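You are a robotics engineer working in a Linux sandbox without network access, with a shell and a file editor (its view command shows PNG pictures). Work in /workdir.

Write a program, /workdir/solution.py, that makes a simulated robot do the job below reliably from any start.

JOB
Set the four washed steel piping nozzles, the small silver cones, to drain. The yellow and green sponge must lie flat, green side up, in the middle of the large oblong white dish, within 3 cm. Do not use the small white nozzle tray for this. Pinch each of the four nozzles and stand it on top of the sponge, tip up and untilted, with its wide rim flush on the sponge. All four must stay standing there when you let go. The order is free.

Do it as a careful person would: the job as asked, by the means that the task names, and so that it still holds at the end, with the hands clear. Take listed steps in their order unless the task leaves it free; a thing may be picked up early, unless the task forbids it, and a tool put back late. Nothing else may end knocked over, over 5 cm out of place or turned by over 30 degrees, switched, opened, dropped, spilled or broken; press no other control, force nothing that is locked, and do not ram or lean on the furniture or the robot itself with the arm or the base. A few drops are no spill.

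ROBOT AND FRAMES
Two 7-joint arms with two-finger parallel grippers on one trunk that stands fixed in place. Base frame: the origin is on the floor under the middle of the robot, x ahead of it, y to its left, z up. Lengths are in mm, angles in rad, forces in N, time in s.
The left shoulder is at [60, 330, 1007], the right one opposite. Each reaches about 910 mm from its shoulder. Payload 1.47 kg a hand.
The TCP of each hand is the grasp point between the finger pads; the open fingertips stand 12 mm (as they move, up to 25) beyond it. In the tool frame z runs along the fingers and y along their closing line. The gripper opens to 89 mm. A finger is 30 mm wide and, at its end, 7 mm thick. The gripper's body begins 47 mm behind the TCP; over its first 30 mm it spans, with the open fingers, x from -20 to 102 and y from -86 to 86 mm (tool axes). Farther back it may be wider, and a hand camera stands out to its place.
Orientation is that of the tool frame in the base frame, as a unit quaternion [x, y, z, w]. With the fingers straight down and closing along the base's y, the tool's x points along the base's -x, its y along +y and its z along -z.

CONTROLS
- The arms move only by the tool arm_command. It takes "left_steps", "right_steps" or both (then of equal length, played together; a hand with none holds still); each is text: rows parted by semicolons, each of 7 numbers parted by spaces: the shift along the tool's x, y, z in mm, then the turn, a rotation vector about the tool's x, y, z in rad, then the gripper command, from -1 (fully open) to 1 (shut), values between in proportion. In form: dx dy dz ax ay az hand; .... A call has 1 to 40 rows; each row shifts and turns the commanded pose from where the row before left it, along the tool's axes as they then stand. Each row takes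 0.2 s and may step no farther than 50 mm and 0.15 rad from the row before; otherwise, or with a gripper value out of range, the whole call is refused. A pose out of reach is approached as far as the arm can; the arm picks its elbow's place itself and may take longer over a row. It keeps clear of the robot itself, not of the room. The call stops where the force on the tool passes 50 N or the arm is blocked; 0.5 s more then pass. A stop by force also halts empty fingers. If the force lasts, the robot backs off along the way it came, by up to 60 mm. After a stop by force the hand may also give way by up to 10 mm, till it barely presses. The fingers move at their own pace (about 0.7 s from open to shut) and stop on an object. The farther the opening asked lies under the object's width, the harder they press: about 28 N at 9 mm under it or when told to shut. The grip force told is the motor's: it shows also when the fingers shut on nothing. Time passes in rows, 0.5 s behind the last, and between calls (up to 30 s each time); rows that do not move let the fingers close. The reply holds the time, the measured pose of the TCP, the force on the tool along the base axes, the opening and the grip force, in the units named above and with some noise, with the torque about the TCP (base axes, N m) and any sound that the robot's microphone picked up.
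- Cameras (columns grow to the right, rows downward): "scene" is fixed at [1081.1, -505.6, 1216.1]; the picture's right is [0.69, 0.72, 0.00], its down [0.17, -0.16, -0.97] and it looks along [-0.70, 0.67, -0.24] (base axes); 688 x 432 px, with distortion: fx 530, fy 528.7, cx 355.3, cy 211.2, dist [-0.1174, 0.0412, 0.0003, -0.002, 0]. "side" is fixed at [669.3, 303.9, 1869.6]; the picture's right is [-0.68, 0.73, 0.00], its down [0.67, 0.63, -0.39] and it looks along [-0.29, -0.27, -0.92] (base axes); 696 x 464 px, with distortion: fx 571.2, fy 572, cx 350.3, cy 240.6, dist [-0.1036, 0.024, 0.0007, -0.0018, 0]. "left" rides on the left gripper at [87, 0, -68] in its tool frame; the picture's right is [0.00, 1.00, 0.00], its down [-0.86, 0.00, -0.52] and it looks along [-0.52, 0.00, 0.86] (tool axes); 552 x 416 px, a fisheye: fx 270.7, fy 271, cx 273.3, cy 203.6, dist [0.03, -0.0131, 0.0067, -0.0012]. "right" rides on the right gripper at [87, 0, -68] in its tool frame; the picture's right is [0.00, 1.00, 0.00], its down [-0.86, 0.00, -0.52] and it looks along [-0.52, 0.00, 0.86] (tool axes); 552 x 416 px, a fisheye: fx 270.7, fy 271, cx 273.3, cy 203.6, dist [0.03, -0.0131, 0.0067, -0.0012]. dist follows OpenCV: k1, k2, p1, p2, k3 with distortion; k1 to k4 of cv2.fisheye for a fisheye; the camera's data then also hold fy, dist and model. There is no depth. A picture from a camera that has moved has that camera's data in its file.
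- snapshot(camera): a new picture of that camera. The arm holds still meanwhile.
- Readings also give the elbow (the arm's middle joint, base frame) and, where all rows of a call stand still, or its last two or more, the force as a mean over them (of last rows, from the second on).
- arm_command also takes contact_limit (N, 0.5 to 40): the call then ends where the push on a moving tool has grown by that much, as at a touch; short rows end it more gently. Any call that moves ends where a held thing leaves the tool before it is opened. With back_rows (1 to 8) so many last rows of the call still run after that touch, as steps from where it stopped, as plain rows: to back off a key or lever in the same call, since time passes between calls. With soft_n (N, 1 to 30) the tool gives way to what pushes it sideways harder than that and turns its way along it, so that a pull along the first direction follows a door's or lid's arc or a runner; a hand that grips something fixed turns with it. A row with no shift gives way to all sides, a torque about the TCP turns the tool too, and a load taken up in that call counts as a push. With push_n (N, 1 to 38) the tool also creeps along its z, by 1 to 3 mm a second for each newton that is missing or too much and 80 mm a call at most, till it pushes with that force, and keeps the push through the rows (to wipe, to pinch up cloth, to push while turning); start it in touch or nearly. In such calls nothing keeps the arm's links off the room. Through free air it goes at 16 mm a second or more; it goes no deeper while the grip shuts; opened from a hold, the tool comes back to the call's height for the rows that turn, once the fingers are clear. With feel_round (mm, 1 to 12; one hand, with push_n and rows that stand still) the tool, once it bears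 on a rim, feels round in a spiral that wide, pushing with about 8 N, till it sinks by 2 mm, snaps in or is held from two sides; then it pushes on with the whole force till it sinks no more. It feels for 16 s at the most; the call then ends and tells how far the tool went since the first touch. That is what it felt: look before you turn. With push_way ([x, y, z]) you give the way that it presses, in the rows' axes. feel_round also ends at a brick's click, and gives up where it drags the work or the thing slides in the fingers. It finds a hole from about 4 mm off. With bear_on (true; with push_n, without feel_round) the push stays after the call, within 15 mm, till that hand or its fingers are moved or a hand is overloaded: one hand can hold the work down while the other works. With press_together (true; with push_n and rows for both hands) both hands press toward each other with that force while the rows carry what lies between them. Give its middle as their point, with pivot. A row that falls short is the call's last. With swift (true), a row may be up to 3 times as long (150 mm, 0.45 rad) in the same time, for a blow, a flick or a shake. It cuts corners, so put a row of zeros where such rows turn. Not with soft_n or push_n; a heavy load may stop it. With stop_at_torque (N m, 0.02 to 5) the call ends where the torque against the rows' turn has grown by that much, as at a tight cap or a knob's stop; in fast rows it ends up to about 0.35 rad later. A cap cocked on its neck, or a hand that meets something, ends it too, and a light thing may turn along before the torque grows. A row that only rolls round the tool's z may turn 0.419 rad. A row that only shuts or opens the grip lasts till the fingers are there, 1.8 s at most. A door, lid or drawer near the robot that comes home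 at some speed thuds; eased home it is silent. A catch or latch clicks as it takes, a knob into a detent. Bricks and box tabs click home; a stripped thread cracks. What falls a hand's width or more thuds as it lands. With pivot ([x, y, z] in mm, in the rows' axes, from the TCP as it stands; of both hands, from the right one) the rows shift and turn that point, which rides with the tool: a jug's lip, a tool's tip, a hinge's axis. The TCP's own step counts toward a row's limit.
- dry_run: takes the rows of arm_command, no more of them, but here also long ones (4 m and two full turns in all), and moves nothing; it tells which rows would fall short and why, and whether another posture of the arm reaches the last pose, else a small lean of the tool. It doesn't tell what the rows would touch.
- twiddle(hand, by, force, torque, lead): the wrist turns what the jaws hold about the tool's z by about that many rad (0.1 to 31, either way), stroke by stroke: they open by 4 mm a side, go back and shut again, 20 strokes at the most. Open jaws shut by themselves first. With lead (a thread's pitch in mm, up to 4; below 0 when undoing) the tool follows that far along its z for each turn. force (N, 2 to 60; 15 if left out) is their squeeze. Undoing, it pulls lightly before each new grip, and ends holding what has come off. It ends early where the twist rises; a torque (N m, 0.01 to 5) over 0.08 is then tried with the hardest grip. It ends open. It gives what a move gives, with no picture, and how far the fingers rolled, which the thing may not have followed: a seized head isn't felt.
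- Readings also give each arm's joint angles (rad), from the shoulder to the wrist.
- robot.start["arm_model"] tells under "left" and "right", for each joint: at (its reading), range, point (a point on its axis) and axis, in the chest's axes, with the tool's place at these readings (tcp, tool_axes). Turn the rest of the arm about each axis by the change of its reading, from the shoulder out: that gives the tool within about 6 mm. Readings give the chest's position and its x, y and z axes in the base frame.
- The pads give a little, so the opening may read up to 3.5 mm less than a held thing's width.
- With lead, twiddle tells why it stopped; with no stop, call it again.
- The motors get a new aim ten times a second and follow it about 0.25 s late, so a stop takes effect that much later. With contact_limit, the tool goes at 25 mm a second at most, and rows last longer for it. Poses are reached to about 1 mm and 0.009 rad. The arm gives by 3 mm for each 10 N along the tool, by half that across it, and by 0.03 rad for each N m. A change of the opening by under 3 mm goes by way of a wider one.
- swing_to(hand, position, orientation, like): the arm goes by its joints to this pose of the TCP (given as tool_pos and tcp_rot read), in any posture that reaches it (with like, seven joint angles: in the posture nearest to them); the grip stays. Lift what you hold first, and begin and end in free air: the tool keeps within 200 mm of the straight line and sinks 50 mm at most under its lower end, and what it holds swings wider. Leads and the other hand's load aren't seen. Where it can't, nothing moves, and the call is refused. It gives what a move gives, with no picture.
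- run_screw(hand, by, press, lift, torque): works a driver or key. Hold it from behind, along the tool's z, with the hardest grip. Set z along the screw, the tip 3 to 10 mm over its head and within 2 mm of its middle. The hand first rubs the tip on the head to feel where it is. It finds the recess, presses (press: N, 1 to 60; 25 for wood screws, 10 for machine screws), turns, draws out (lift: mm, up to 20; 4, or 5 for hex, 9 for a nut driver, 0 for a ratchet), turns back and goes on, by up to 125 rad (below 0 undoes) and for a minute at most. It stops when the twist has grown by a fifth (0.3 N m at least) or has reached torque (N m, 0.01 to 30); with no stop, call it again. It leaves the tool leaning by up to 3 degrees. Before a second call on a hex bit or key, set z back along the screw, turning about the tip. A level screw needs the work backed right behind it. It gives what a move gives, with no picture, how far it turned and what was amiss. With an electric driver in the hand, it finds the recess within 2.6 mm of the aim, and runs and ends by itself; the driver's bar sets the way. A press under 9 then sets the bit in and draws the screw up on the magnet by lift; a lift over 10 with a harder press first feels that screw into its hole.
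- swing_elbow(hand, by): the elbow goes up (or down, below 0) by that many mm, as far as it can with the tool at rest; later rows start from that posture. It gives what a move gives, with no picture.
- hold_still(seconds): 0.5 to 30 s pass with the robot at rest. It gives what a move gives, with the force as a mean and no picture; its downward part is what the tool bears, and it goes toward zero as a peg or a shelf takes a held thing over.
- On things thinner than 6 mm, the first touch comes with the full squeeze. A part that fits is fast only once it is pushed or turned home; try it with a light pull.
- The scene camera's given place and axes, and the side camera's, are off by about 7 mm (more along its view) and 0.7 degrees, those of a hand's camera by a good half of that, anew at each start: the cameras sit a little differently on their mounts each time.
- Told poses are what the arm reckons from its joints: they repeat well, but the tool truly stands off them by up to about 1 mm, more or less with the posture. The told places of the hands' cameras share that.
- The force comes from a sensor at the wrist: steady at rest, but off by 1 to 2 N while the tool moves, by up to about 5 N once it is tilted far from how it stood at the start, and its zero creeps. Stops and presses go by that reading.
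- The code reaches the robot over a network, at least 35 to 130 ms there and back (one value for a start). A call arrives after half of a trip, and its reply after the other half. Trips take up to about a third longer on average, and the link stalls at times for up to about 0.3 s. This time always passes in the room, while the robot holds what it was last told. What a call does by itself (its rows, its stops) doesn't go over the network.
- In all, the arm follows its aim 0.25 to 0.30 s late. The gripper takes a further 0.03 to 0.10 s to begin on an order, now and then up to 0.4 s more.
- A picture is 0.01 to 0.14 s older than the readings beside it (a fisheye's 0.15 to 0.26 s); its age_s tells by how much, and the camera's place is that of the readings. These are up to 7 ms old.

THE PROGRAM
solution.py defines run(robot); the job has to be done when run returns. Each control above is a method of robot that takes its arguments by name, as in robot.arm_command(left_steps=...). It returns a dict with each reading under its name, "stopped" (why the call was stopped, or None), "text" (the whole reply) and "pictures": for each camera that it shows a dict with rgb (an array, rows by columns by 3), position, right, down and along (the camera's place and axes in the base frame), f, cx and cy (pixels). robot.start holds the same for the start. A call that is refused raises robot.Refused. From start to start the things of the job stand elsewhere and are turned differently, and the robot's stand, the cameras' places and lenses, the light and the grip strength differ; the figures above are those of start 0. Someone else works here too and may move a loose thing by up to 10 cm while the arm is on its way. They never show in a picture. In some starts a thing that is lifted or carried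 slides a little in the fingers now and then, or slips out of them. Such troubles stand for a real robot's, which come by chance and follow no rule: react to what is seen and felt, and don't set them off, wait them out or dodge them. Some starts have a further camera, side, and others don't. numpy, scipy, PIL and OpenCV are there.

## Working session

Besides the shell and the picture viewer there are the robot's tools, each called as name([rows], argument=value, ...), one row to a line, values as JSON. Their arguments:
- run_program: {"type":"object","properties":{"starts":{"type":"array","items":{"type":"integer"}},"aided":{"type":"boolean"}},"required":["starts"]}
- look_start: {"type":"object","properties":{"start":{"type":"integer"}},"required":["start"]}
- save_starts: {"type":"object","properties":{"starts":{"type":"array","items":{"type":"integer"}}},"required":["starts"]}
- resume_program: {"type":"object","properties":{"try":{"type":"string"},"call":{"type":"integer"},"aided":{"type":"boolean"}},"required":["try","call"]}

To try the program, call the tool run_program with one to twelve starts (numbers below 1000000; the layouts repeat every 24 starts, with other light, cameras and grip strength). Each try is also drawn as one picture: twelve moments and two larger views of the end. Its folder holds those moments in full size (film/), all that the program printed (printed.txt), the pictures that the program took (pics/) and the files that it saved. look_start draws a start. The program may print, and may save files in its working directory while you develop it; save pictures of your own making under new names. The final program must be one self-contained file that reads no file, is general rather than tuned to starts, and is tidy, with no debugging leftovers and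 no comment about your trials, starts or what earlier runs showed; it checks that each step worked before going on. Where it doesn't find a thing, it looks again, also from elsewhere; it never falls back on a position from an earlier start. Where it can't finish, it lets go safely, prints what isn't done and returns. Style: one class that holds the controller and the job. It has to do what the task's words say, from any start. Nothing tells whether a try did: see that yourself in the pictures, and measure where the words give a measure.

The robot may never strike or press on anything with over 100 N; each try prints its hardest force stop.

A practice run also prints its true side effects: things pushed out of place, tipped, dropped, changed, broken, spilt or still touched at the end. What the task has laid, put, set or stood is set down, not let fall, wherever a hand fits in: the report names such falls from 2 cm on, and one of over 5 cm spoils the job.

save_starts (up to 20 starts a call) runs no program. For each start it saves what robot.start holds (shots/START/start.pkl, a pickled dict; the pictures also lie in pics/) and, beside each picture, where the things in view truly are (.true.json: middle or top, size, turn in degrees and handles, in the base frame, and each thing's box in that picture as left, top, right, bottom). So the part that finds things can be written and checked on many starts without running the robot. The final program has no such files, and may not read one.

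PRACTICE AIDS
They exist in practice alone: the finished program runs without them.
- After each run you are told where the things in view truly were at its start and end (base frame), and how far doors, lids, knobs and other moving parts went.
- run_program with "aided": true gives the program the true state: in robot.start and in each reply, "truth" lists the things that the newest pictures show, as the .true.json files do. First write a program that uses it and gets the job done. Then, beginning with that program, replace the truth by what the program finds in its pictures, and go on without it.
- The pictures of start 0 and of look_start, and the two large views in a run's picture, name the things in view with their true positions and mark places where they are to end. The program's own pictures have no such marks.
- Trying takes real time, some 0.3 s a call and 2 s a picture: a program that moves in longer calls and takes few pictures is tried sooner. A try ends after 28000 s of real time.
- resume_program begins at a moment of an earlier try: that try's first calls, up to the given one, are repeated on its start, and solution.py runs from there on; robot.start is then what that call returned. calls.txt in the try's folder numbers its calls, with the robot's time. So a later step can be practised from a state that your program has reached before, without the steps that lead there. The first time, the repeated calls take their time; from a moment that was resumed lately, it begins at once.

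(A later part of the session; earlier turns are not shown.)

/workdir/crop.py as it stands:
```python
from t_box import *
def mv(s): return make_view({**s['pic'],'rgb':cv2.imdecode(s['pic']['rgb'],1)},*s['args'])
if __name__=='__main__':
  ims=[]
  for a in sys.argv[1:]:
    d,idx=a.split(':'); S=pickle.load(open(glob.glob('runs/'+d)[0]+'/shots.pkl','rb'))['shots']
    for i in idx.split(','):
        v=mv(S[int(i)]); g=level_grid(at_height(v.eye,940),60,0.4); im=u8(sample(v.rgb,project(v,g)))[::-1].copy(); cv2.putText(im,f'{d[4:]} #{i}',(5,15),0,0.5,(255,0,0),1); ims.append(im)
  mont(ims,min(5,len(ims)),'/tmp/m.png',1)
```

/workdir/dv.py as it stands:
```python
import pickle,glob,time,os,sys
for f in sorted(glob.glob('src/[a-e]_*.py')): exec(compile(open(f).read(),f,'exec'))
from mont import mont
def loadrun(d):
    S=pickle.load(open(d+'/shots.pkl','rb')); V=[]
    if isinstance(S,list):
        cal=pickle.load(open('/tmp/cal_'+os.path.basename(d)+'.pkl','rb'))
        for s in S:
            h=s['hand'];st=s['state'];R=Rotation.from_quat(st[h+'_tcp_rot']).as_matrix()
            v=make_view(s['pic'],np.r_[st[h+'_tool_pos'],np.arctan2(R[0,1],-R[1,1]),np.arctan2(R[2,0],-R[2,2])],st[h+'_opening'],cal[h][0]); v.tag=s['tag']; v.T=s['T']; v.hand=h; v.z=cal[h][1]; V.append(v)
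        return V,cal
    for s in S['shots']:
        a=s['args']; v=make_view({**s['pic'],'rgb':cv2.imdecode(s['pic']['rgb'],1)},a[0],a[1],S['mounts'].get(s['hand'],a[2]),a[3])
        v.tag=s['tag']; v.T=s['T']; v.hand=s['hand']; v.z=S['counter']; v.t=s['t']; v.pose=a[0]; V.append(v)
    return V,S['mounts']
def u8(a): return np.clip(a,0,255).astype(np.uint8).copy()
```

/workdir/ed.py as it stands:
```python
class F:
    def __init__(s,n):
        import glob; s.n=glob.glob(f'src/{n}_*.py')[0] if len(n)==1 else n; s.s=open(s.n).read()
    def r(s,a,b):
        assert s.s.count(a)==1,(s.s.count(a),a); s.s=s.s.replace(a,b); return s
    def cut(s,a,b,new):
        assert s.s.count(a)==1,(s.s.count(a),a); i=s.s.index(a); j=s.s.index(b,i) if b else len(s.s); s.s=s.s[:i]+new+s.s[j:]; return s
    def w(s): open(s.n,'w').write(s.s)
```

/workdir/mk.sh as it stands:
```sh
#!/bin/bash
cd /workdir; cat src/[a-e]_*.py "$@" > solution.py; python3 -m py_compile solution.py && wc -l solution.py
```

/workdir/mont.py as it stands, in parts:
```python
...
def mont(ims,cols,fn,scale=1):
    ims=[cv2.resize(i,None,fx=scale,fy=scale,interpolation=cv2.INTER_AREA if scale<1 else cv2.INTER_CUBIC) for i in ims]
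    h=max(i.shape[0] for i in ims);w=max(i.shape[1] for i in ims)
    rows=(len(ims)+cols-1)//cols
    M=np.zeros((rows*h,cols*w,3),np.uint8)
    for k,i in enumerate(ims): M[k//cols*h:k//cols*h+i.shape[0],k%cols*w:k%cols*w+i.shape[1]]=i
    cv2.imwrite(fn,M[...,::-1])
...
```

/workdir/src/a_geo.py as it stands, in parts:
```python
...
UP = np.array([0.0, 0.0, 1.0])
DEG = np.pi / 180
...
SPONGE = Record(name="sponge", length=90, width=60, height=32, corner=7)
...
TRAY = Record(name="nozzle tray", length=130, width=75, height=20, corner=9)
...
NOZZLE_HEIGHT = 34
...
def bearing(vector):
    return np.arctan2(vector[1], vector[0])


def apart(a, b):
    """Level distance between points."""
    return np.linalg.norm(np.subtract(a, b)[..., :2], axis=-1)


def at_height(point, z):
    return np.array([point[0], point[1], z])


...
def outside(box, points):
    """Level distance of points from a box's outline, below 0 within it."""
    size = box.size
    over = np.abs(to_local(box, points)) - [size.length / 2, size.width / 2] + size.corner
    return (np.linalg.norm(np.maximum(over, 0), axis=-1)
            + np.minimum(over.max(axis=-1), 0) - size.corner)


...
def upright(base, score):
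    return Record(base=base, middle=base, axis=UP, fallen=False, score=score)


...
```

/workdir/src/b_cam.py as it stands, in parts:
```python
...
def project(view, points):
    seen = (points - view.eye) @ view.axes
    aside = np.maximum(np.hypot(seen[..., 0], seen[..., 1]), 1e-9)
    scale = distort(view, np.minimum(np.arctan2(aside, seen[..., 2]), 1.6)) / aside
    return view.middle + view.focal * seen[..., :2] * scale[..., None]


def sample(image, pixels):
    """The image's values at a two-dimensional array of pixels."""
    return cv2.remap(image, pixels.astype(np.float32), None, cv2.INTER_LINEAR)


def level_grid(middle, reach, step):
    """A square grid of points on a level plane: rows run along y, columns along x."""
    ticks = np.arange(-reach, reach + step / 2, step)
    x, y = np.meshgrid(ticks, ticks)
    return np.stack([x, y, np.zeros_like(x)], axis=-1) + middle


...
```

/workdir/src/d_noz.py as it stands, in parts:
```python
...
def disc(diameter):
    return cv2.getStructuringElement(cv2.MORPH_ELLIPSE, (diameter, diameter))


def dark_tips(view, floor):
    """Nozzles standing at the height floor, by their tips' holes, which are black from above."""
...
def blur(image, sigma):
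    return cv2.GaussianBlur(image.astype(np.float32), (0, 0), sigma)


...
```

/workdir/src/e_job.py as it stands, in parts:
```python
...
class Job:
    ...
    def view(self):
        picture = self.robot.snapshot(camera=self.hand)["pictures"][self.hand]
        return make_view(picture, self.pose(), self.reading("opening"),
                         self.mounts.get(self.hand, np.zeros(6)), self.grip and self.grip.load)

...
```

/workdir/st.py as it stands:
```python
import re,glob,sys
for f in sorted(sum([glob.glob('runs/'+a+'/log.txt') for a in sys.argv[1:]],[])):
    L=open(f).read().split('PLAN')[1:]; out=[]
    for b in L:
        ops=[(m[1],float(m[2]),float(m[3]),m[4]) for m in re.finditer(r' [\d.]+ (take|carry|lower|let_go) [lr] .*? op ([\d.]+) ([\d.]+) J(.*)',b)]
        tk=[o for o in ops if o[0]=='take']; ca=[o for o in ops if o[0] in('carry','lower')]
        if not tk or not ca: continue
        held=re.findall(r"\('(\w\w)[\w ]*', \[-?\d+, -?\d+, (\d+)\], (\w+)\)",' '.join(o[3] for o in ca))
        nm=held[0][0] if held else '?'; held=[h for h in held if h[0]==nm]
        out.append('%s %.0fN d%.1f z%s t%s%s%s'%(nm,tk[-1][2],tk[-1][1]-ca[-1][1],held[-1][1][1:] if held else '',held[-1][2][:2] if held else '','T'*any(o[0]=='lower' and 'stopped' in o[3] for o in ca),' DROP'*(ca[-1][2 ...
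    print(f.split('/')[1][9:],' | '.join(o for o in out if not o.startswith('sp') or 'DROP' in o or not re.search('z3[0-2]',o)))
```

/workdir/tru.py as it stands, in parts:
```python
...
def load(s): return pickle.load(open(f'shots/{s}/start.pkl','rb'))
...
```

```bash
cd /workdir && cat > t13.py <<'E'
from crop import *
import collections
R=[]
for f in sorted(glob.glob('/tmp/tips_*.pkl')):
    for s in pickle.load(open(f,'rb')):
        rgb=s['rgb'].astype(np.float32)/100; n=len(rgb); x,y=np.meshgrid(np.arange(n)*.5,np.arange(n)*.5); grid=np.dstack([x,y,0*x])+s['o']
        light=cv2.GaussianBlur(rgb[...,1],(0,0),1)+3
        dark=1-light/cv2.morphologyEx(light,cv2.MORPH_CLOSE,disc(31))
        small=1-light/cv2.morphologyEx(light,cv2.MORPH_CLOSE,disc(15))
        free=cv2.erode(s['free'].astype(np.uint8),disc(9),borderValue=0)>0
        if s['on']:
            c=np.array(s['T']['sponge']['corners']); e=max([c[1]-c[0],c[2]-c[1]],key=lambda v:np.hypot(*v[:2])); box=Record(size=SPONGE,top=np.array(s['T']['sponge']['centre']),yaw=bearing(e)); m=6
        else:
            t=s['T']['nozzle tray']
            if not t: continue
            box=Record(size=TRAY,top=np.array(t['centre']),yaw=t['yaw']*DEG); m=10
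        if any(t>3 and outside(box,np.array(c))<15 for _,_,t,c in s['N']): continue
        for at in zip(*np.nonzero((dark>0.3)&(light==ndimage.minimum_filter(light,9))&free)):
            p=grid[at]
            if outside(box,p)>-m: continue
            dd,nm=min([(apart(p,q),nm) for nm,q,_,_ in s['N']]+[(99,'')])
            r=apart(grid,p); ring=light[np.abs(r-3.5)<0.75]
            R.append((s['d'],s['i'],s['on'],nm,dd,apart(p,s['eye']),dark[at],small[at],light[at]/np.percentile(ring,30),light[at]/ring.min(),*p))
pickle.dump(R,open('/tmp/R.pkl','wb'))
E
python3 t13.py; cat > t14.py <<'E'
import pickle,numpy as np
np.set_printoptions(precision=2,suppress=True,linewidth=200)
R=pickle.load(open('/tmp/R.pkl','rb'))
for on in (0,1):
    T=np.array([r[4:10] for r in R if r[2]==on and r[3]=='roun' and r[4]<3 and r[5]<30]); Fa=[r for r in R if r[2]==on and r[4]>7]; F=np.array([r[4:10] for r in Fa])
    print('on',on,len(T),len(F))
    for k,nm in ((2,'dark'),(3,'small'),(4,'r30'),(5,'rmin')):
        sg=1 if k<4 else -1
        print(nm,'true worst',sg*np.sort(sg*T[:,k])[:14],'false best',sg*np.sort(sg*F[:,k])[::-1][:10])
    print([(r[0],r[1],r[3],round(r[4]),round(r[5]),np.round(r[6:10],2).tolist()) for r in sorted(Fa,key=lambda r:r[9])[:4]])
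E
python3 t14.py
```

```text
on 0 244 3798
dark true worst [0.78 0.81 0.83 0.83 0.84 0.84 0.84 0.85 0.85 0.85 0.85 0.85 0.85 0.86] false best [0.77 0.76 0.76 0.76 0.76 0.76 0.75 0.75 0.75 0.75]
small true worst [0.77 0.81 0.83 0.83 0.83 0.84 0.84 0.85 0.85 0.85 0.85 0.85 0.85 0.86] false best [0.73 0.72 0.67 0.67 0.66 0.65 0.63 0.6  0.59 0.54]
r30 true worst [0.26 0.2  0.18 0.18 0.18 0.18 0.18 0.17 0.17 0.16 0.16 0.16 0.16 0.15] false best [0.37 0.37 0.4  0.41 0.48 0.53 0.57 0.57 0.58 0.58]
rmin true worst [0.32 0.24 0.23 0.23 0.22 0.21 0.21 0.21 0.2  0.2  0.19 0.19 0.19 0.18] false best [0.66 0.71 0.72 0.73 0.74 0.74 0.74 0.74 0.74 0.75]
[('025_start59', 9, 'star', 16, 84, [0.7099999785423279, 0.6600000262260437, 0.3700000047683716, 0.6600000262260437]), ('025_start68', 31, 'star', 26, 37, [0.7599999904632568, 0.5299999713897705, 0.5799999833106995, 0.7099999785423279]), ('026_start59', 9, 'star', 16, 84, [0.6700000166893005, 0.6700000166893005, 0.4000000059604645, 0.7200000286102295]), ('023_start13', 37, 'star', 27, 35, [0.7599999904632568, 0.5099999904632568, 0.6000000238418579, 0.7300000190734863])]
on 1 101 2104
dark true worst [0.32 0.36 0.36 0.59 0.61 0.64 0.66 0.67 0.7  0.71 0.72 0.72 0.72 0.73] false best [0.76 0.76 0.74 0.73 0.72 0.72 0.71 0.71 0.71 0.71]
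small true worst [0.23 0.26 0.3  0.59 0.61 0.63 0.63 0.67 0.7  0.71 0.72 0.72 0.72 0.72] false best [0.73 0.71 0.69 0.68 0.68 0.67 0.67 0.66 0.66 0.66]
r30 true worst [0.88 0.87 0.84 0.53 0.51 0.51 0.44 0.43 0.36 0.35 0.35 0.35 0.34 0.32] false best [0.37 0.38 0.4  0.4  0.42 0.43 0.44 0.44 0.45 0.45]
rmin true worst [5.14 3.28 2.01 1.02 0.94 0.69 0.6  0.49 0.47 0.45 0.45 0.44 0.43 0.43] false best [0.57 0.58 0.58 0.6  0.6  0.6  0.62 0.63 0.63 0.63]
[('025_start68', 7, 'flut', 83, 58, [0.7099999785423279, 0.7099999785423279, 0.3799999952316284, 0.5699999928474426]), ('026_start5', 6, '', 99, 57, [0.6000000238418579, 0.6000000238418579, 0.44999998807907104, 0.5799999833106995]), ('023_start7', 6, '', 99, 62, [0.7200000286102295, 0.6800000071525574, 0.3700000047683716, 0.5799999833106995]), ('026_start5', 6, '', 99, 56, [0.6700000166893005, 0.6600000262260437, 0.44999998807907104, 0.6000000238418579])]
```

```bash
cd /workdir && cat > t14.py <<'E'
import pickle,numpy as np
np.set_printoptions(precision=2,suppress=True,linewidth=200)
R=pickle.load(open('/tmp/R.pkl','rb'))
sh=lambda r:'%s#%d %s d%.0f e%.0f %s'%(r[0],r[1],r[3],r[4],r[5],np.array(r[6:10]))
R=[r for r in R if r[2] and r[12]>977 and r[5]<45]
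Tr=[r for r in R if r[3]=='roun' and r[4]<2.5 and r[5]<30]; Fa=[r for r in R if r[4]>7]
T=np.array([r[4:10] for r in Tr]);F=np.array([r[4:10] for r in Fa])
for k,nm in ((2,'dark'),(3,'small'),(4,'r30'),(5,'rmin')):
    sg=1 if k<4 else -1
    print(nm,'true worst',sg*np.sort(sg*T[:,k])[:14],'false best',sg*np.sort(sg*F[:,k])[::-1][:10])
print(*map(sh,sorted(Tr,key=lambda r:-r[8])[:12]),sep='\n');print()
print(*map(sh,sorted(Fa,key=lambda r:r[8])[:6]),sep='\n')
E
python3 t14.py
```

```text
dark true worst [0.36 0.59 0.61 0.64 0.66 0.67 0.7  0.71 0.72 0.72 0.72 0.73 0.74 0.76] false best [0.71 0.71 0.67 0.66 0.64 0.63 0.63 0.61 0.6  0.59]
small true worst [0.3  0.59 0.61 0.63 0.63 0.67 0.7  0.71 0.72 0.72 0.72 0.72 0.74 0.75] false best [0.63 0.57 0.54 0.54 0.53 0.52 0.52 0.49 0.48 0.47]
r30 true worst [0.84 0.53 0.51 0.51 0.44 0.43 0.36 0.35 0.35 0.35 0.34 0.32 0.31 0.31] false best [0.43 0.52 0.53 0.6  0.62 0.62 0.63 0.64 0.65 0.65]
rmin true worst [5.14 1.02 0.94 0.69 0.6  0.49 0.47 0.45 0.45 0.44 0.43 0.43 0.43 0.43] false best [0.64 0.66 0.69 0.73 0.78 0.78 0.79 0.8  0.81 0.81]
026_start19#38 roun d2 e25 [0.36 0.3  0.84 5.14]
028_start117#130 roun d0 e18 [0.59 0.59 0.53 0.69]
028_start117#227 roun d1 e9 [0.66 0.63 0.51 1.02]
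028_start117#222 roun d1 e23 [0.64 0.63 0.51 0.94]
028_start117#131 roun d1 e25 [0.67 0.67 0.44 0.6 ]
028_start117#43 roun d1 e19 [0.61 0.61 0.43 0.49]
028_start114#51 roun d0 e18 [0.72 0.72 0.36 0.4 ]
028_start116#46 roun d0 e17 [0.72 0.72 0.35 0.43]
028_start116#38 roun d1 e18 [0.72 0.72 0.35 0.43]
028_start114#43 roun d0 e18 [0.7  0.7  0.35 0.41]
028_start114#50 roun d1 e28 [0.73 0.72 0.34 0.45]
028_start114#42 roun d1 e28 [0.71 0.71 0.32 0.47]

028_start117#227 roun d7 e14 [0.71 0.63 0.43 0.78]
028_start117#131 star d10 e16 [0.71 0.57 0.52 0.64]
028_start117#222 leaf d9 e11 [0.67 0.54 0.53 0.66]
028_start117#226 leaf d9 e21 [0.66 0.53 0.6  0.96]
028_start117#323 leaf d11 e18 [0.63 0.54 0.62 0.86]
026_start13#52 star d11 e26 [0.56 0.44 0.62 0.69]
```

```bash
cd /workdir && cat > t15.py <<'E'
from crop import *
np.set_printoptions(precision=2,suppress=True,linewidth=200)
S=[]
for f in sorted(glob.glob('/tmp/tips_*.pkl')):
    for s in pickle.load(open(f,'rb')):
        if not s['on'] or s['o'][2]<977: continue
        c=np.array(s['T']['sponge']['corners']); e=max([c[1]-c[0],c[2]-c[1]],key=lambda v:np.hypot(*v[:2])); s['box']=box=Record(size=SPONGE,top=np.array(s['T']['sponge']['centre']),yaw=bearing(e))
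        if any(t>3 and outside(box,np.array(c))<15 for _,_,t,c in s['N']): continue
        if sum(outside(box,np.array(c))<0 for _,_,t,c in s['N'])<2: continue
        S.append(s)
pickle.dump(S,open('/tmp/S.pkl','wb')); print(len(S))
E
python3 t15.py; cat > t16.py <<'E'
from crop import *
np.set_printoptions(precision=2,suppress=True,linewidth=200)
S=pickle.load(open('/tmp/S.pkl','rb'))
def ring(r):
    d=np.linalg.norm(level_grid(0*UP,5,0.5),axis=-1); return np.abs(d-r)<0.3
for ch,k,r,pc in [(1,0,3.5,30),(1,0,2.5,30),(1,1,2.5,30),(1,2,2.5,30),(0,0,2.5,30),(0,0,2.5,15),(0,1,2.5,30),(3,1,2.5,30),(3,1,2.5,10)]:
    T=[];F=[]
    for s in S:
        rgb=s['rgb'].astype(np.float32)/100; n=len(rgb); x,y=np.meshgrid(np.arange(n)*.5,np.arange(n)*.5); grid=np.dstack([x,y,0*x])+s['o']
        l=blur(rgb[...,ch] if ch<3 else rgb.mean(2),1); l=np.maximum(l+k*(l-blur(l,3)),0)+3
        g=blur(rgb[...,1],1); ref=np.median(g[outside(s['box'],grid)<-8])
        ok=(outside(s['box'],grid)<-6)&(apart(grid,s['eye'])<45)&(cv2.erode(s['free'].astype(np.uint8),disc(9))>0)&(l==ndimage.minimum_filter(l,7))
        for a,b in zip(*np.nonzero(ok)):
            p=grid[a,b]; dd,nm=min([(apart(p,q),nm) for nm,q,_,_ in s['N']]+[(99,'')])
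            q=np.percentile(l[a-10:a+11,b-10:b+11][ring(r)],pc); v=(l[a,b]/q,-(q-l[a,b])/ref)
            if nm=='roun' and dd<1.9 and apart(p,s['eye'])<30: T.append(v)
            elif dd>6.5: F.append(v)
    T=np.array(T);F=np.array(F)
    print(ch,k,r,pc,len(T),'ratio T',np.sort(T[:,0])[::-1][:4],'F',np.sort(F[:,0])[:4],' diff T',np.sort(T[:,1])[::-1][:4],'F',np.sort(F[:,1])[:4])
E
python3 t16.py
```

```text
287
1 0 3.5 30 81 ratio T [0.96 0.94 0.93 0.92] F [0.43 0.51 0.52 0.58]  diff T [-0.03 -0.04 -0.06 -0.06] F [-0.31 -0.29 -0.28 -0.28]
1 0 2.5 30 81 ratio T [0.95 0.9  0.89 0.89] F [0.53 0.62 0.62 0.66]  diff T [-0.03 -0.08 -0.08 -0.08] F [-0.21 -0.2  -0.2  -0.19]
1 1 2.5 30 693 ratio T [0.86 0.79 0.77 0.76] F [0.09 0.12 0.12 0.13]  diff T [-0.09 -0.14 -0.14 -0.17] F [-0.47 -0.46 -0.45 -0.42]
1 2 2.5 30 1088 ratio T [0.73 0.72 0.71 0.65] F [0.05 0.06 0.1  0.1 ]  diff T [-0.15 -0.16 -0.17 -0.21] F [-0.85 -0.75 -0.75 -0.73]
0 0 2.5 30 73 ratio T [0.87 0.86 0.85 0.8 ] F [0.5  0.56 0.6  0.62]  diff T [-0.04 -0.05 -0.08 -0.09] F [-0.22 -0.17 -0.16 -0.16]
0 0 2.5 15 73 ratio T [0.94 0.92 0.89 0.85] F [0.61 0.66 0.66 0.67]  diff T [-0.03 -0.03 -0.04 -0.06] F [-0.15 -0.13 -0.13 -0.13]
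0 1 2.5 30 510 ratio T [0.87 0.78 0.74 0.66] F [0.1  0.1  0.14 0.16]  diff T [-0.06 -0.11 -0.12 -0.12] F [-0.5  -0.42 -0.42 -0.41]
3 1 2.5 30 602 ratio T [0.78 0.77 0.76 0.75] F [0.07 0.12 0.15 0.17]  diff T [-0.09 -0.12 -0.12 -0.13] F [-0.45 -0.43 -0.43 -0.41]
3 1 2.5 10 602 ratio T [0.92 0.9  0.88 0.85] F [0.22 0.25 0.26 0.26]  diff T [-0.03 -0.05 -0.06 -0.07] F [-0.3  -0.27 -0.27 -0.26]
```

```bash
cd /workdir && python3 - <<'E'
from ed import F
F('t16.py').r("[(1,0,3.5,30),(1,0,2.5,30),(1,1,2.5,30),(1,2,2.5,30),(0,0,2.5,30),(0,0,2.5,15),(0,1,2.5,30),(3,1,2.5,30),(3,1,2.5,10)]","[(1,0,3.5,30),(1,0,2.5,30),(1,0,3,30),(1,0,3,50),(0,0,2.5,30),(0,0,3,30),(0,0,2.5,15),(0,0,2.5,50),(3,0,2.5,30),(3,0,3,15)]").r("        for a,b in zip","        t=[]\n        for a,b in zip").r("T.append(v)","t.append(v)").r("    T=np.array(T)","        if t: T.append(min(t))\n    T=np.array(T)").w()
E
python3 t16.py
```

```text
1 0 3.5 30 81 ratio T [0.96 0.94 0.93 0.92] F [0.43 0.51 0.52 0.58]  diff T [-0.03 -0.04 -0.06 -0.06] F [-0.31 -0.29 -0.28 -0.28]
1 0 2.5 30 81 ratio T [0.95 0.9  0.89 0.89] F [0.53 0.62 0.62 0.66]  diff T [-0.03 -0.08 -0.08 -0.08] F [-0.21 -0.2  -0.2  -0.19]
1 0 3 30 81 ratio T [0.96 0.92 0.92 0.91] F [0.46 0.56 0.57 0.62]  diff T [-0.03 -0.06 -0.06 -0.06] F [-0.28 -0.25 -0.23 -0.23]
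1 0 3 50 81 ratio T [0.87 0.87 0.85 0.84] F [0.39 0.52 0.55 0.55]  diff T [-0.1  -0.12 -0.13 -0.14] F [-0.36 -0.32 -0.31 -0.3 ]
0 0 2.5 30 73 ratio T [0.87 0.86 0.85 0.8 ] F [0.5  0.56 0.6  0.62]  diff T [-0.04 -0.05 -0.08 -0.09] F [-0.22 -0.17 -0.16 -0.16]
0 0 3 30 73 ratio T [0.87 0.87 0.85 0.8 ] F [0.43 0.5  0.57 0.58]  diff T [-0.05 -0.05 -0.06 -0.09] F [-0.25 -0.19 -0.19 -0.18]
0 0 2.5 15 73 ratio T [0.94 0.92 0.89 0.85] F [0.61 0.66 0.66 0.67]  diff T [-0.03 -0.03 -0.04 -0.06] F [-0.15 -0.13 -0.13 -0.13]
0 0 2.5 50 73 ratio T [0.79 0.77 0.68 0.67] F [0.45 0.5  0.55 0.59]  diff T [-0.09 -0.12 -0.15 -0.18] F [-0.27 -0.26 -0.24 -0.22]
3 0 2.5 30 78 ratio T [0.93 0.92 0.92 0.91] F [0.49 0.6  0.63 0.65]  diff T [-0.04 -0.05 -0.05 -0.05] F [-0.19 -0.19 -0.18 -0.18]
3 0 3 15 78 ratio T [1.06 1.05 1.   1.  ] F [0.57 0.62 0.64 0.65]  diff T [ 0.03  0.03  0.   -0.  ] F [-0.17 -0.17 -0.16 -0.16]
```

```bash
cd /workdir && cat > t17.py <<'E'
from crop import *
S=pickle.load(open('/tmp/S.pkl','rb')); out=[]
for s in S:
    for nm,q,t,c in s['N']:
        if nm=='roun' and apart(q,s['eye'])<30:
            b,a=np.round((q-s['o'])[:2]*2).astype(int); im=s['rgb'][a-24:a+25,b-24:b+25].astype(np.float32)/100
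            g=blur(im[...,1],1)+3; out.append((g[20:29,20:29].min()/np.median(g),s['d'],s['i'],c,t,im))
out.sort(key=lambda o:-o[0]); ims=[]
for o in out[:24]:
    im=cv2.resize(u8(o[5]*1.5),(196,196),interpolation=cv2.INTER_CUBIC); cv2.putText(im,'%s#%d %.2f'%(o[1][1:3]+'_'+o[1][9:],o[2],o[0]),(3,12),0,0.45,(255,255,0),1);cv2.putText(im,'z%.0f t%d'%(o[3][2],o[4]),(3,190),0,0.45,(255,255,0),1); ims.append(im)
mont(ims,6,'/tmp/m.png',1)
E
python3 t17.py
```

```text
(no output)
```

View /tmp/m.png

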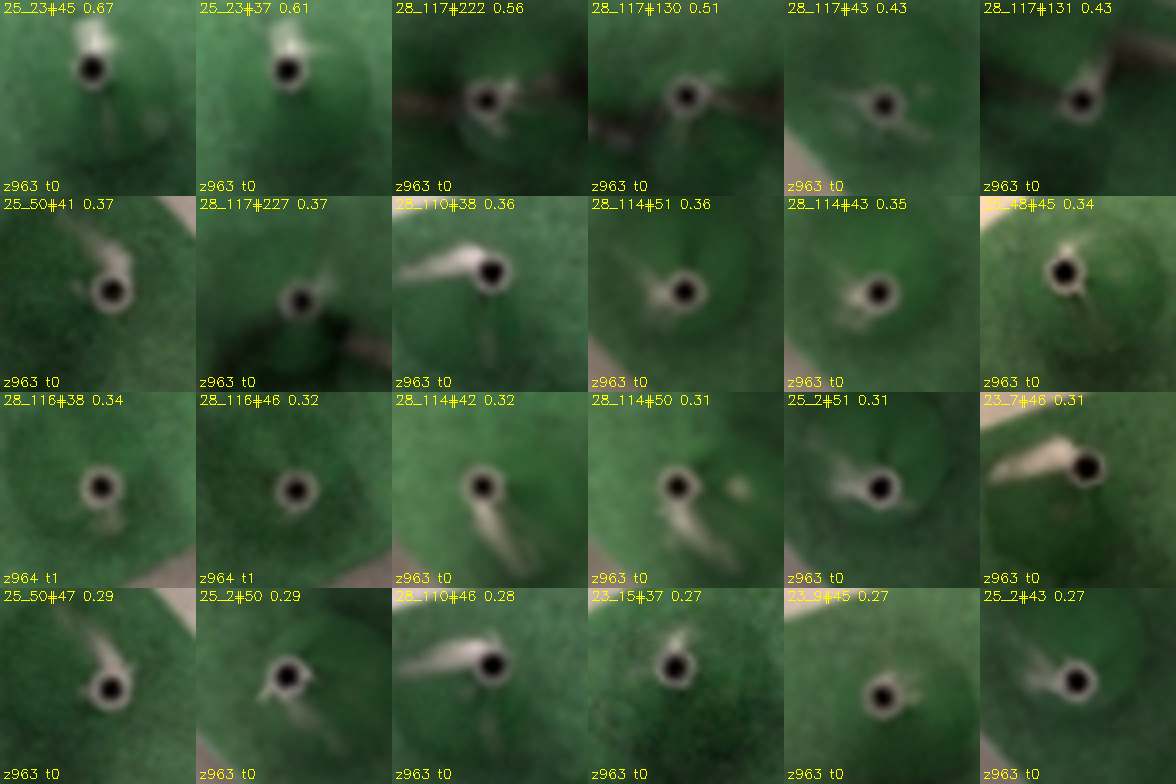

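```bash
cd /workdir && python3 - <<'E'
from ed import F
F('t16.py').r("[(1,0,3.5,30),(1,0,2.5,30),(1,0,3,30),(1,0,3,50),(0,0,2.5,30),(0,0,3,30),(0,0,2.5,15),(0,0,2.5,50),(3,0,2.5,30),(3,0,3,15)]","[(0,0,2,0),(0,0,2,15),(0,0,2,30),(0,0,1.5,0),(3,0,2,0),(3,0,2,15),(1,0,2,0),(1,0,2,15),(1,0,2,30),(1,0,3.5,30)]").r("dd<1.9","dd<4.5").w()
E
python3 t16.py
```

```text
0 0 2 0 116 ratio T [1.05 1.   0.99 0.97] F [0.68 0.71 0.72 0.73]  diff T [ 0.02 -0.   -0.01 -0.01] F [-0.11 -0.11 -0.1  -0.09]
0 0 2 15 116 ratio T [0.94 0.93 0.92 0.91] F [0.64 0.66 0.67 0.69]  diff T [-0.03 -0.03 -0.03 -0.04] F [-0.15 -0.13 -0.13 -0.12]
0 0 2 30 116 ratio T [0.92 0.89 0.88 0.85] F [0.6  0.61 0.66 0.66]  diff T [-0.04 -0.05 -0.05 -0.06] F [-0.17 -0.16 -0.15 -0.15]
0 0 1.5 0 116 ratio T [0.98 0.98 0.98 0.96] F [0.73 0.75 0.76 0.76]  diff T [-0.01 -0.01 -0.01 -0.01] F [-0.1 -0.1 -0.1 -0.1]
3 0 2 0 121 ratio T [1.06 1.04 1.01 1.  ] F [0.71 0.76 0.78 0.8 ]  diff T [0.04 0.02 0.01 0.  ] F [-0.1  -0.09 -0.09 -0.09]
3 0 2 15 121 ratio T [0.98 0.96 0.95 0.95] F [0.65 0.68 0.72 0.73]  diff T [-0.01 -0.02 -0.02 -0.03] F [-0.13 -0.12 -0.11 -0.11]
1 0 2 0 126 ratio T [1.02 1.   1.   0.99] F [0.69 0.74 0.76 0.8 ]  diff T [ 0.01  0.   -0.   -0.01] F [-0.11 -0.1  -0.1  -0.1 ]
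1 0 2 15 126 ratio T [0.97 0.95 0.95 0.95] F [0.62 0.7  0.7  0.75]  diff T [-0.02 -0.04 -0.04 -0.04] F [-0.16 -0.14 -0.14 -0.14]
1 0 2 30 126 ratio T [0.95 0.95 0.92 0.92] F [0.56 0.67 0.69 0.71]  diff T [-0.04 -0.05 -0.06 -0.06] F [-0.18 -0.18 -0.17 -0.17]
1 0 3.5 30 126 ratio T [1.01 0.98 0.97 0.95] F [0.43 0.51 0.52 0.58]  diff T [ 0.01 -0.02 -0.02 -0.04] F [-0.31 -0.29 -0.28 -0.28]
```

```bash
cd /workdir && python3 - <<'E'
from ed import F
F('t16.py').r("and apart(p,s['eye'])<30: t.append(v)",":\n                if [apart(q,s['eye']) for n_,q,_,_ in s['N'] if n_=='roun'][0]<33: t.append(v)").w()
E
python3 t16.py
```

```text
0 0 2 0 135 ratio T [0.62 0.56 0.54 0.53] F [0.68 0.71 0.72 0.73]  diff T [-0.24 -0.34 -0.36 -0.39] F [-0.11 -0.11 -0.1  -0.09]
0 0 2 15 135 ratio T [0.57 0.52 0.51 0.51] F [0.64 0.66 0.67 0.69]  diff T [-0.29 -0.4  -0.43 -0.43] F [-0.15 -0.13 -0.13 -0.12]
0 0 2 30 135 ratio T [0.51 0.5  0.5  0.49] F [0.6  0.61 0.66 0.66]  diff T [-0.37 -0.44 -0.44 -0.47] F [-0.17 -0.16 -0.15 -0.15]
0 0 1.5 0 135 ratio T [0.62 0.57 0.56 0.55] F [0.73 0.75 0.76 0.76]  diff T [-0.23 -0.25 -0.28 -0.3 ] F [-0.1 -0.1 -0.1 -0.1]
3 0 2 0 135 ratio T [0.55 0.52 0.5  0.46] F [0.71 0.76 0.78 0.8 ]  diff T [-0.29 -0.37 -0.4  -0.41] F [-0.1  -0.09 -0.09 -0.09]
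3 0 2 15 135 ratio T [0.53 0.49 0.46 0.45] F [0.65 0.68 0.72 0.73]  diff T [-0.31 -0.42 -0.45 -0.47] F [-0.13 -0.12 -0.11 -0.11]
1 0 2 0 135 ratio T [0.49 0.49 0.47 0.44] F [0.69 0.74 0.76 0.8 ]  diff T [-0.37 -0.42 -0.45 -0.49] F [-0.11 -0.1  -0.1  -0.1 ]
1 0 2 15 135 ratio T [0.48 0.46 0.44 0.41] F [0.62 0.7  0.7  0.75]  diff T [-0.39 -0.48 -0.52 -0.54] F [-0.16 -0.14 -0.14 -0.14]
1 0 2 30 135 ratio T [0.44 0.44 0.41 0.4 ] F [0.56 0.67 0.69 0.71]  diff T [-0.46 -0.52 -0.58 -0.59] F [-0.18 -0.18 -0.17 -0.17]
1 0 3.5 30 135 ratio T [0.55 0.51 0.5  0.43] F [0.43 0.51 0.52 0.58]  diff T [-0.32 -0.34 -0.4  -0.49] F [-0.31 -0.29 -0.28 -0.28]
```

```bash
cd /workdir && python3 - <<'E'
from ed import F
F('d').cut("def dark_tips","def blur",'''def dark_tips(view, floor):
    """Nozzles standing at the height floor, by their tips' holes: black, or small and in a bright ring."""
    step, z = 0.5, floor + NOZZLE_HEIGHT - 1
    grid = level_grid(at_height(view.eye, z), 0.45 * (view.eye[2] - z), step)
    pixels = project(view, grid)
    light = blur(sample(view.rgb[..., 1], pixels), 1) + 3
    ground = cv2.morphologyEx(light, cv2.MORPH_CLOSE, disc(31))
    ring = np.abs(np.linalg.norm(level_grid(0 * UP, 2, step), axis=-1) - 2) < 0.3
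    ringed = cv2.erode(light, ring.astype(np.uint8)) - light > 0.21 * ground
    free = cv2.erode(sample(view.free, pixels), disc(9), borderValue=0) > 0.99
    tips = []
    for dark, share in ((light < 0.25 * ground, 0.35), (light < 0.4 * ground, 0.35), (ringed, 0.8)):
        labels, count = ndimage.label(cv2.dilate(dark.astype(np.uint8), disc(5)))
        for label in range(1, count + 1):
            hole = (labels == label) & dark
            middle, radius = cv2.minEnclosingCircle(grid[hole][:, :2].astype(np.float32))
            around = np.abs(apart(grid[..., :2], middle) - radius - 2) < 1
            if (free[hole].all() and radius < 7 and light[hole].min() < share * np.percentile(light[around], 30)
                    and all(apart(middle, tip.base[:2]) > 10 for tip in tips)):
                tips.append(upright(at_height(middle, floor), -apart(middle, view.eye[:2])))
    return tips


''').w()
E
./mk.sh; cat t_box.py | head -12; cat > t18.py <<'E'
from crop import *
import collections,gc
E=collections.defaultdict(list); FP=[]; nv=0
for d in sorted(sum([glob.glob('runs/'+a) for a in sys.argv[1:]],[])):
    try: V=pickle.load(open(d+'/shots.pkl','rb'))['shots']
    except Exception: continue
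    V=[(i,v) for i,v in enumerate(V) if v['tag'] in('nozzles_on','stand_nozzle')][:36]
    for i,s in V:
        T=s['T']; sp=T.get('sponge'); eye=s['pic']['position']
        if apart(sp['centre'],eye)<45:
            if sp['centre'][2]<929: continue
            c=np.array(sp['corners']); e=max([c[1]-c[0],c[2]-c[1]],key=lambda v:np.hypot(*v[:2])); box=Record(size=SPONGE,top=np.array(sp['centre']),yaw=bearing(e)); m=6; floor=sp['centre'][2]+16
        else:
            t=T.get('nozzle tray')
            if not t or apart(t['centre'],eye)>70: continue
            box=Record(size=TRAY,top=np.array(t['centre']),yaw=t['yaw']*DEG); m=10; floor=914
        N=[(n,np.array(t['centre']),t['tilt']) for n,t in T.items() if n.endswith('nozzle') and outside(box,np.array(t['centre']))<15]
        v=mv(s); R=[t.base for t in dark_tips(v,floor) if outside(box,t.base)<-m]; nv+=1
        for n,c,t in N:
            if t<3 and abs(c[2]-17.5-floor)<4 and apart(c,eye)<30: E[n,floor>930].append((min([apart(b,c) for b in R]+[99]),d[5:],i))
        FP+=[(d[5:],i,round(apart(b,eye)),round(min([apart(b,c) for n,c,t in N]+[99])),any(t>3 for _,_,t in N)) for b in R if min([apart(b,c) for n,c,t in N]+[99])>6]
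    del V; gc.collect()
for k in sorted(E):
    e=np.array([x[0] for x in E[k]]); print(k,len(e),'miss',[x[1:] for x in E[k] if x[0]>5][:6],'m%.1f x%.1f'%(e[e<=5].mean(),e[e<=5].max()))
print(nv,len(FP),FP[:30])
E
python3 t18.py '023*' '025*' '026*' '028*'
```

```text
1188 solution.py
from dv import *
import sys
def tbox(T,size):
    if size is SPONGE:
        t=T['sponge']; c=np.array(t['corners'])[:,:2]; e=max([c[1]-c[0],c[2]-c[1]],key=np.linalg.norm)
        return Record(size=size,top=np.array([*t['centre'][:2],t['top_z']]),yaw=bearing(e))
    if size is DISH: t=T['coaster tray']; return Record(size=size,top=np.array(t['top'])+UP*16,yaw=t['yaw']*DEG)
    t=T['nozzle tray']; return Record(size=size,top=np.array(t['centre'])+UP*10,yaw=t['yaw']*DEG)
def err(b,t):
    if b is None: return 'NONE'
    return '%.1f,%.1f %.1fd s%.2f'%(*(b.top-t.top)[:2],wrap(b.yaw-t.yaw,np.pi)/DEG,b.support)
if __name__=='__main__':
('fluted nozzle', False) 147 miss [] m1.3 x3.6
('fluted nozzle', True) 183 miss [] m1.4 x3.8
('leaf nozzle', False) 202 miss [] m1.3 x3.5
('leaf nozzle', True) 168 miss [] m1.3 x3.2
('round nozzle', False) 248 miss [] m1.1 x3.6
('round nozzle', True) 106 miss [] m1.5 x3.6
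('star nozzle', False) 301 miss [] m1.2 x3.8
('star nozzle', True) 45 miss [] m1.1 x3.6
1159 1 [('025_start23', 25, 56, 6, False)]
```

```bash
cd /workdir && grep "strays.*\[(" runs/028_start117/log.txt | sed 's/  */ /g; s/\.[0-9],/,/g; s/, 90[0-9.]*//g' | cut -c1-150 | head -50; python3 st.py '028*' | cut -c1-220; python3 - <<'E'
import glob,json,numpy as np
for s in range(24):
    T={}
    for f in glob.glob(f'/workdir/shots/{s}/**/*.true.json',recursive=True):
        j=json.load(open(f)); j=j if isinstance(j,list) else j.get('things',j)
        for t in j: T[t['name']]=t
    t=T.get('tumbler'); d=T['coaster tray']
    if t:
        v=np.subtract(t['centre'],d['top'])[:2]; a=np.radians(d['yaw']); print(s,[int(x) for x in t['centre'][:2]],np.round([v@[np.cos(a),np.sin(a)],v@[-np.sin(a),np.cos(a)]]),end='; ')
print(t)
E
```

```text
 strays #93 [ 829. -159.] (225, 125) [([855, -271], 'L-42', 0.31)]
 strays #101 [856. -32.] (225, 125) [([846, -142], 'L-132', 0.24)]
 strays #105 [ 847. -143.] (185, 50) [([815, -181], 'L42', 0.32)]
 strays #157 [ 651. -117.] (225, 125) [([637, -241], 'L-30', 0.01)]
 strays #181 [761. 55.] (225, 125) [([660, 14], 'U', 0.58)]
 strays #189 [ 829. -159.] (225, 125) [([855, -272], 'L-42', 0.31)]
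 strays #197 [857. -32.] (225, 125) [([856, -143], 'L42', 0.25)]
 strays #233 [743. -76.] (225, 125) [([793, -189], 'L48', 0.24)]
 strays #237 [ 794. -189.] (185, 50) [([831, -211], 'L54', 0.28), ([790, -216], 'L42', 0.26)]
 strays #257 [ 650. -117.] (225, 125) [([637, -241], 'L-30', 0.01)]
 strays #269 [ 829. -159.] (225, 125) [([856, -272], 'L138', 0.33), ([792, -215], 'L36', 0.26)]
 strays #277 [ 792. -216.] (185, 50) [([832, -213], 'L60', 0.24)]
 strays #281 [857. -32.] (225, 125) [([857, -143], 'L42', 0.24)]
 strays #330 [743. -76.] (225, 125) [([793, -188], 'L48', 0.24)]
 strays #334 [ 794. -188.] (185, 50) [([831, -212], 'L54', 0.28), ([789, -217], 'L42', 0.26)]
 strays #362 [ 829. -159.] (225, 125) [([855, -272], 'L138', 0.32)]
 strays #370 [856. -32.] (225, 125) [([856, -143], 'L42', 0.25)]
 strays #382 [760. 56.] (225, 125) [([664, 14], 'U', 0.55)]
 strays #423 [743. -76.] (225, 125) [([793, -188], 'L48', 0.24)]
 strays #427 [ 794. -188.] (185, 50) [([830, -212], 'L54', 0.27), ([790, -216], 'L42', 0.25)]
 strays #447 [ 651. -117.] (225, 125) [([637, -241], 'L-30', 0.0)]
 strays #459 [ 829. -159.] (225, 125) [([854, -272], 'L138', 0.33), ([792, -215], 'L36', 0.25)]
 strays #467 [ 792. -216.] (185, 50) [([832, -211], 'L54', 0.25), ([789, -220], 'L42', 0.24)]
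 strays #476 [ 790. -220.] (225, 125) [([707, -312], 'L-36', 0.0)]
 strays #488 [ 829. -159.] (225, 125) [([855, -272], 'L138', 0.32), ([792, -216], 'L36', 0.24)]
 strays #528 [857. -32.] (225, 125) [([845, -143], 'L54', 0.24)]
 strays #532 [ 846. -143.] (185, 50) [([816, -181], 'L42', 0.28)]
 strays #585 [ 829. -159.] (225, 125) [([856, -273], 'L138', 0.32)]
 strays #621 [857. -32.] (225, 125) [([845, -143], 'L-132', 0.22)]
 strays #625 [ 846. -144.] (185, 50) [([814, -182], 'L42', 0.32)]
 strays #670 [ 828. -159.] (225, 125) [([855, -271], 'L-42', 0.32), ([792, -215], 'L36', 0.24)]
 strays #678 [ 792. -216.] (185, 50) [([832, -213], 'L60', 0.25)]
 strays #710 [856. -32.] (225, 125) [([846, -141], 'L54', 0.24)]
 strays #714 [ 847. -142.] (185, 50) [([816, -180], 'L42', 0.3)]
 strays #759 [ 829. -159.] (225, 125) [([854, -271], 'L-42', 0.32)]
 strays #779 [ 651. -117.] (225, 125) [([636, -240], 'L-30', 0.01)]
 strays #799 [857. -32.] (225, 125) [([859, -143], 'L42', 0.24)]
 strays #848 [ 829. -159.] (225, 125) [([855, -271], 'L-42', 0.32)]
 strays #884 [857. -32.] (225, 125) [([856, -143], 'L42', 0.24)]
108 fl 21N d0.0 z65 t0 | le 21N d0.0 z65 t1T | ro 21N d0.0 z64 t1 | st 21N d0.0 z63 t0
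109 fl 28N d0.0 z63 t1 | le 28N d0.0 z65 t1 | ro 28N d0.0 z65 t0 | st 28N d0.0 z64 t1
110 fl 27N d0.0 z65 t1 | le 28N d0.0 z64 t1 | ro 27N d0.0 z64 t1 | st 27N d0.0 z64 t1
111 fl 28N d0.0 z63 t0 | le 28N d0.0 z65 t1 | ro 28N d16.8 z16 t10 | ro 23N d0.0 z17 t10T | ro 28N d0.0 z38 t22T | ro 28N d18.0 z27 t0 | ro 28N d0.0 z64 t0 | st 28N d0.6 z63 t0T
112 fl 28N d0.0 z63 t1 | le 28N d0.0 z65 t1 | ro 28N d0.0 z63 t0 | st 27N d0.0 z65 t1
113 fl 25N d0.0 z65 t1 | le 25N d0.4 z63 t1 | ro 25N d17.6 z20 t11 | ro 24N d0.0 z17 t10T | ro 25N d0.0 z39 t21T | ro 25N d0.4 z63 t1 | st 24N d0.0 z64 t0
114 fl 28N d0.0 z65 t7 | le 27N d0.0 z64 t4 | ro 28N d0.0 z65 t4 | st 28N d0.0 z65 t0
115 fl 28N d0.0 z63 t1 | le 28N d0.0 z63 t1 | ro 28N d16.4 z16 t10 | ro 28N d0.0 z39 t21T | ro 28N d8.1 z66 t16 | st 28N d0.0 z64 t1
116 fl 28N d1.2 z66 t12T | le 28N d0.0 z66 t12T | ro 28N d0.0 z66 t12 | st 28N d0.0 z65 t5
117 fl 28N d0.3 z64 t4 | le 28N d0.0 z64 t8 | ro 28N d0.0 z65 t1 | st 28N d0.0 z63 t1 | ro 28N d0.0 z63 t0T
118 fl 22N d0.0 z64 t1 | le 22N d0.0 z64 t1 | ro 22N d0.8 z64 t0 | st 23N d3.5 z64 t2
96 fl 28N d1.1 z65 t9 | le 28N d0.0 z64 t1 | ro 28N d0.0 z65 t4 | st 28N d0.0 z64 t1
3 [790, 12] [ -45. -166.]; 9 [752, 45] [251.  85.]; None
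```

```bash
cd /workdir && rm /tmp/tips_*; df -h . | tail -1; ./mk.sh dbg.py
```

```text
/dev/vda        252G  8.7G   73G  11% /
1236 solution.py
```

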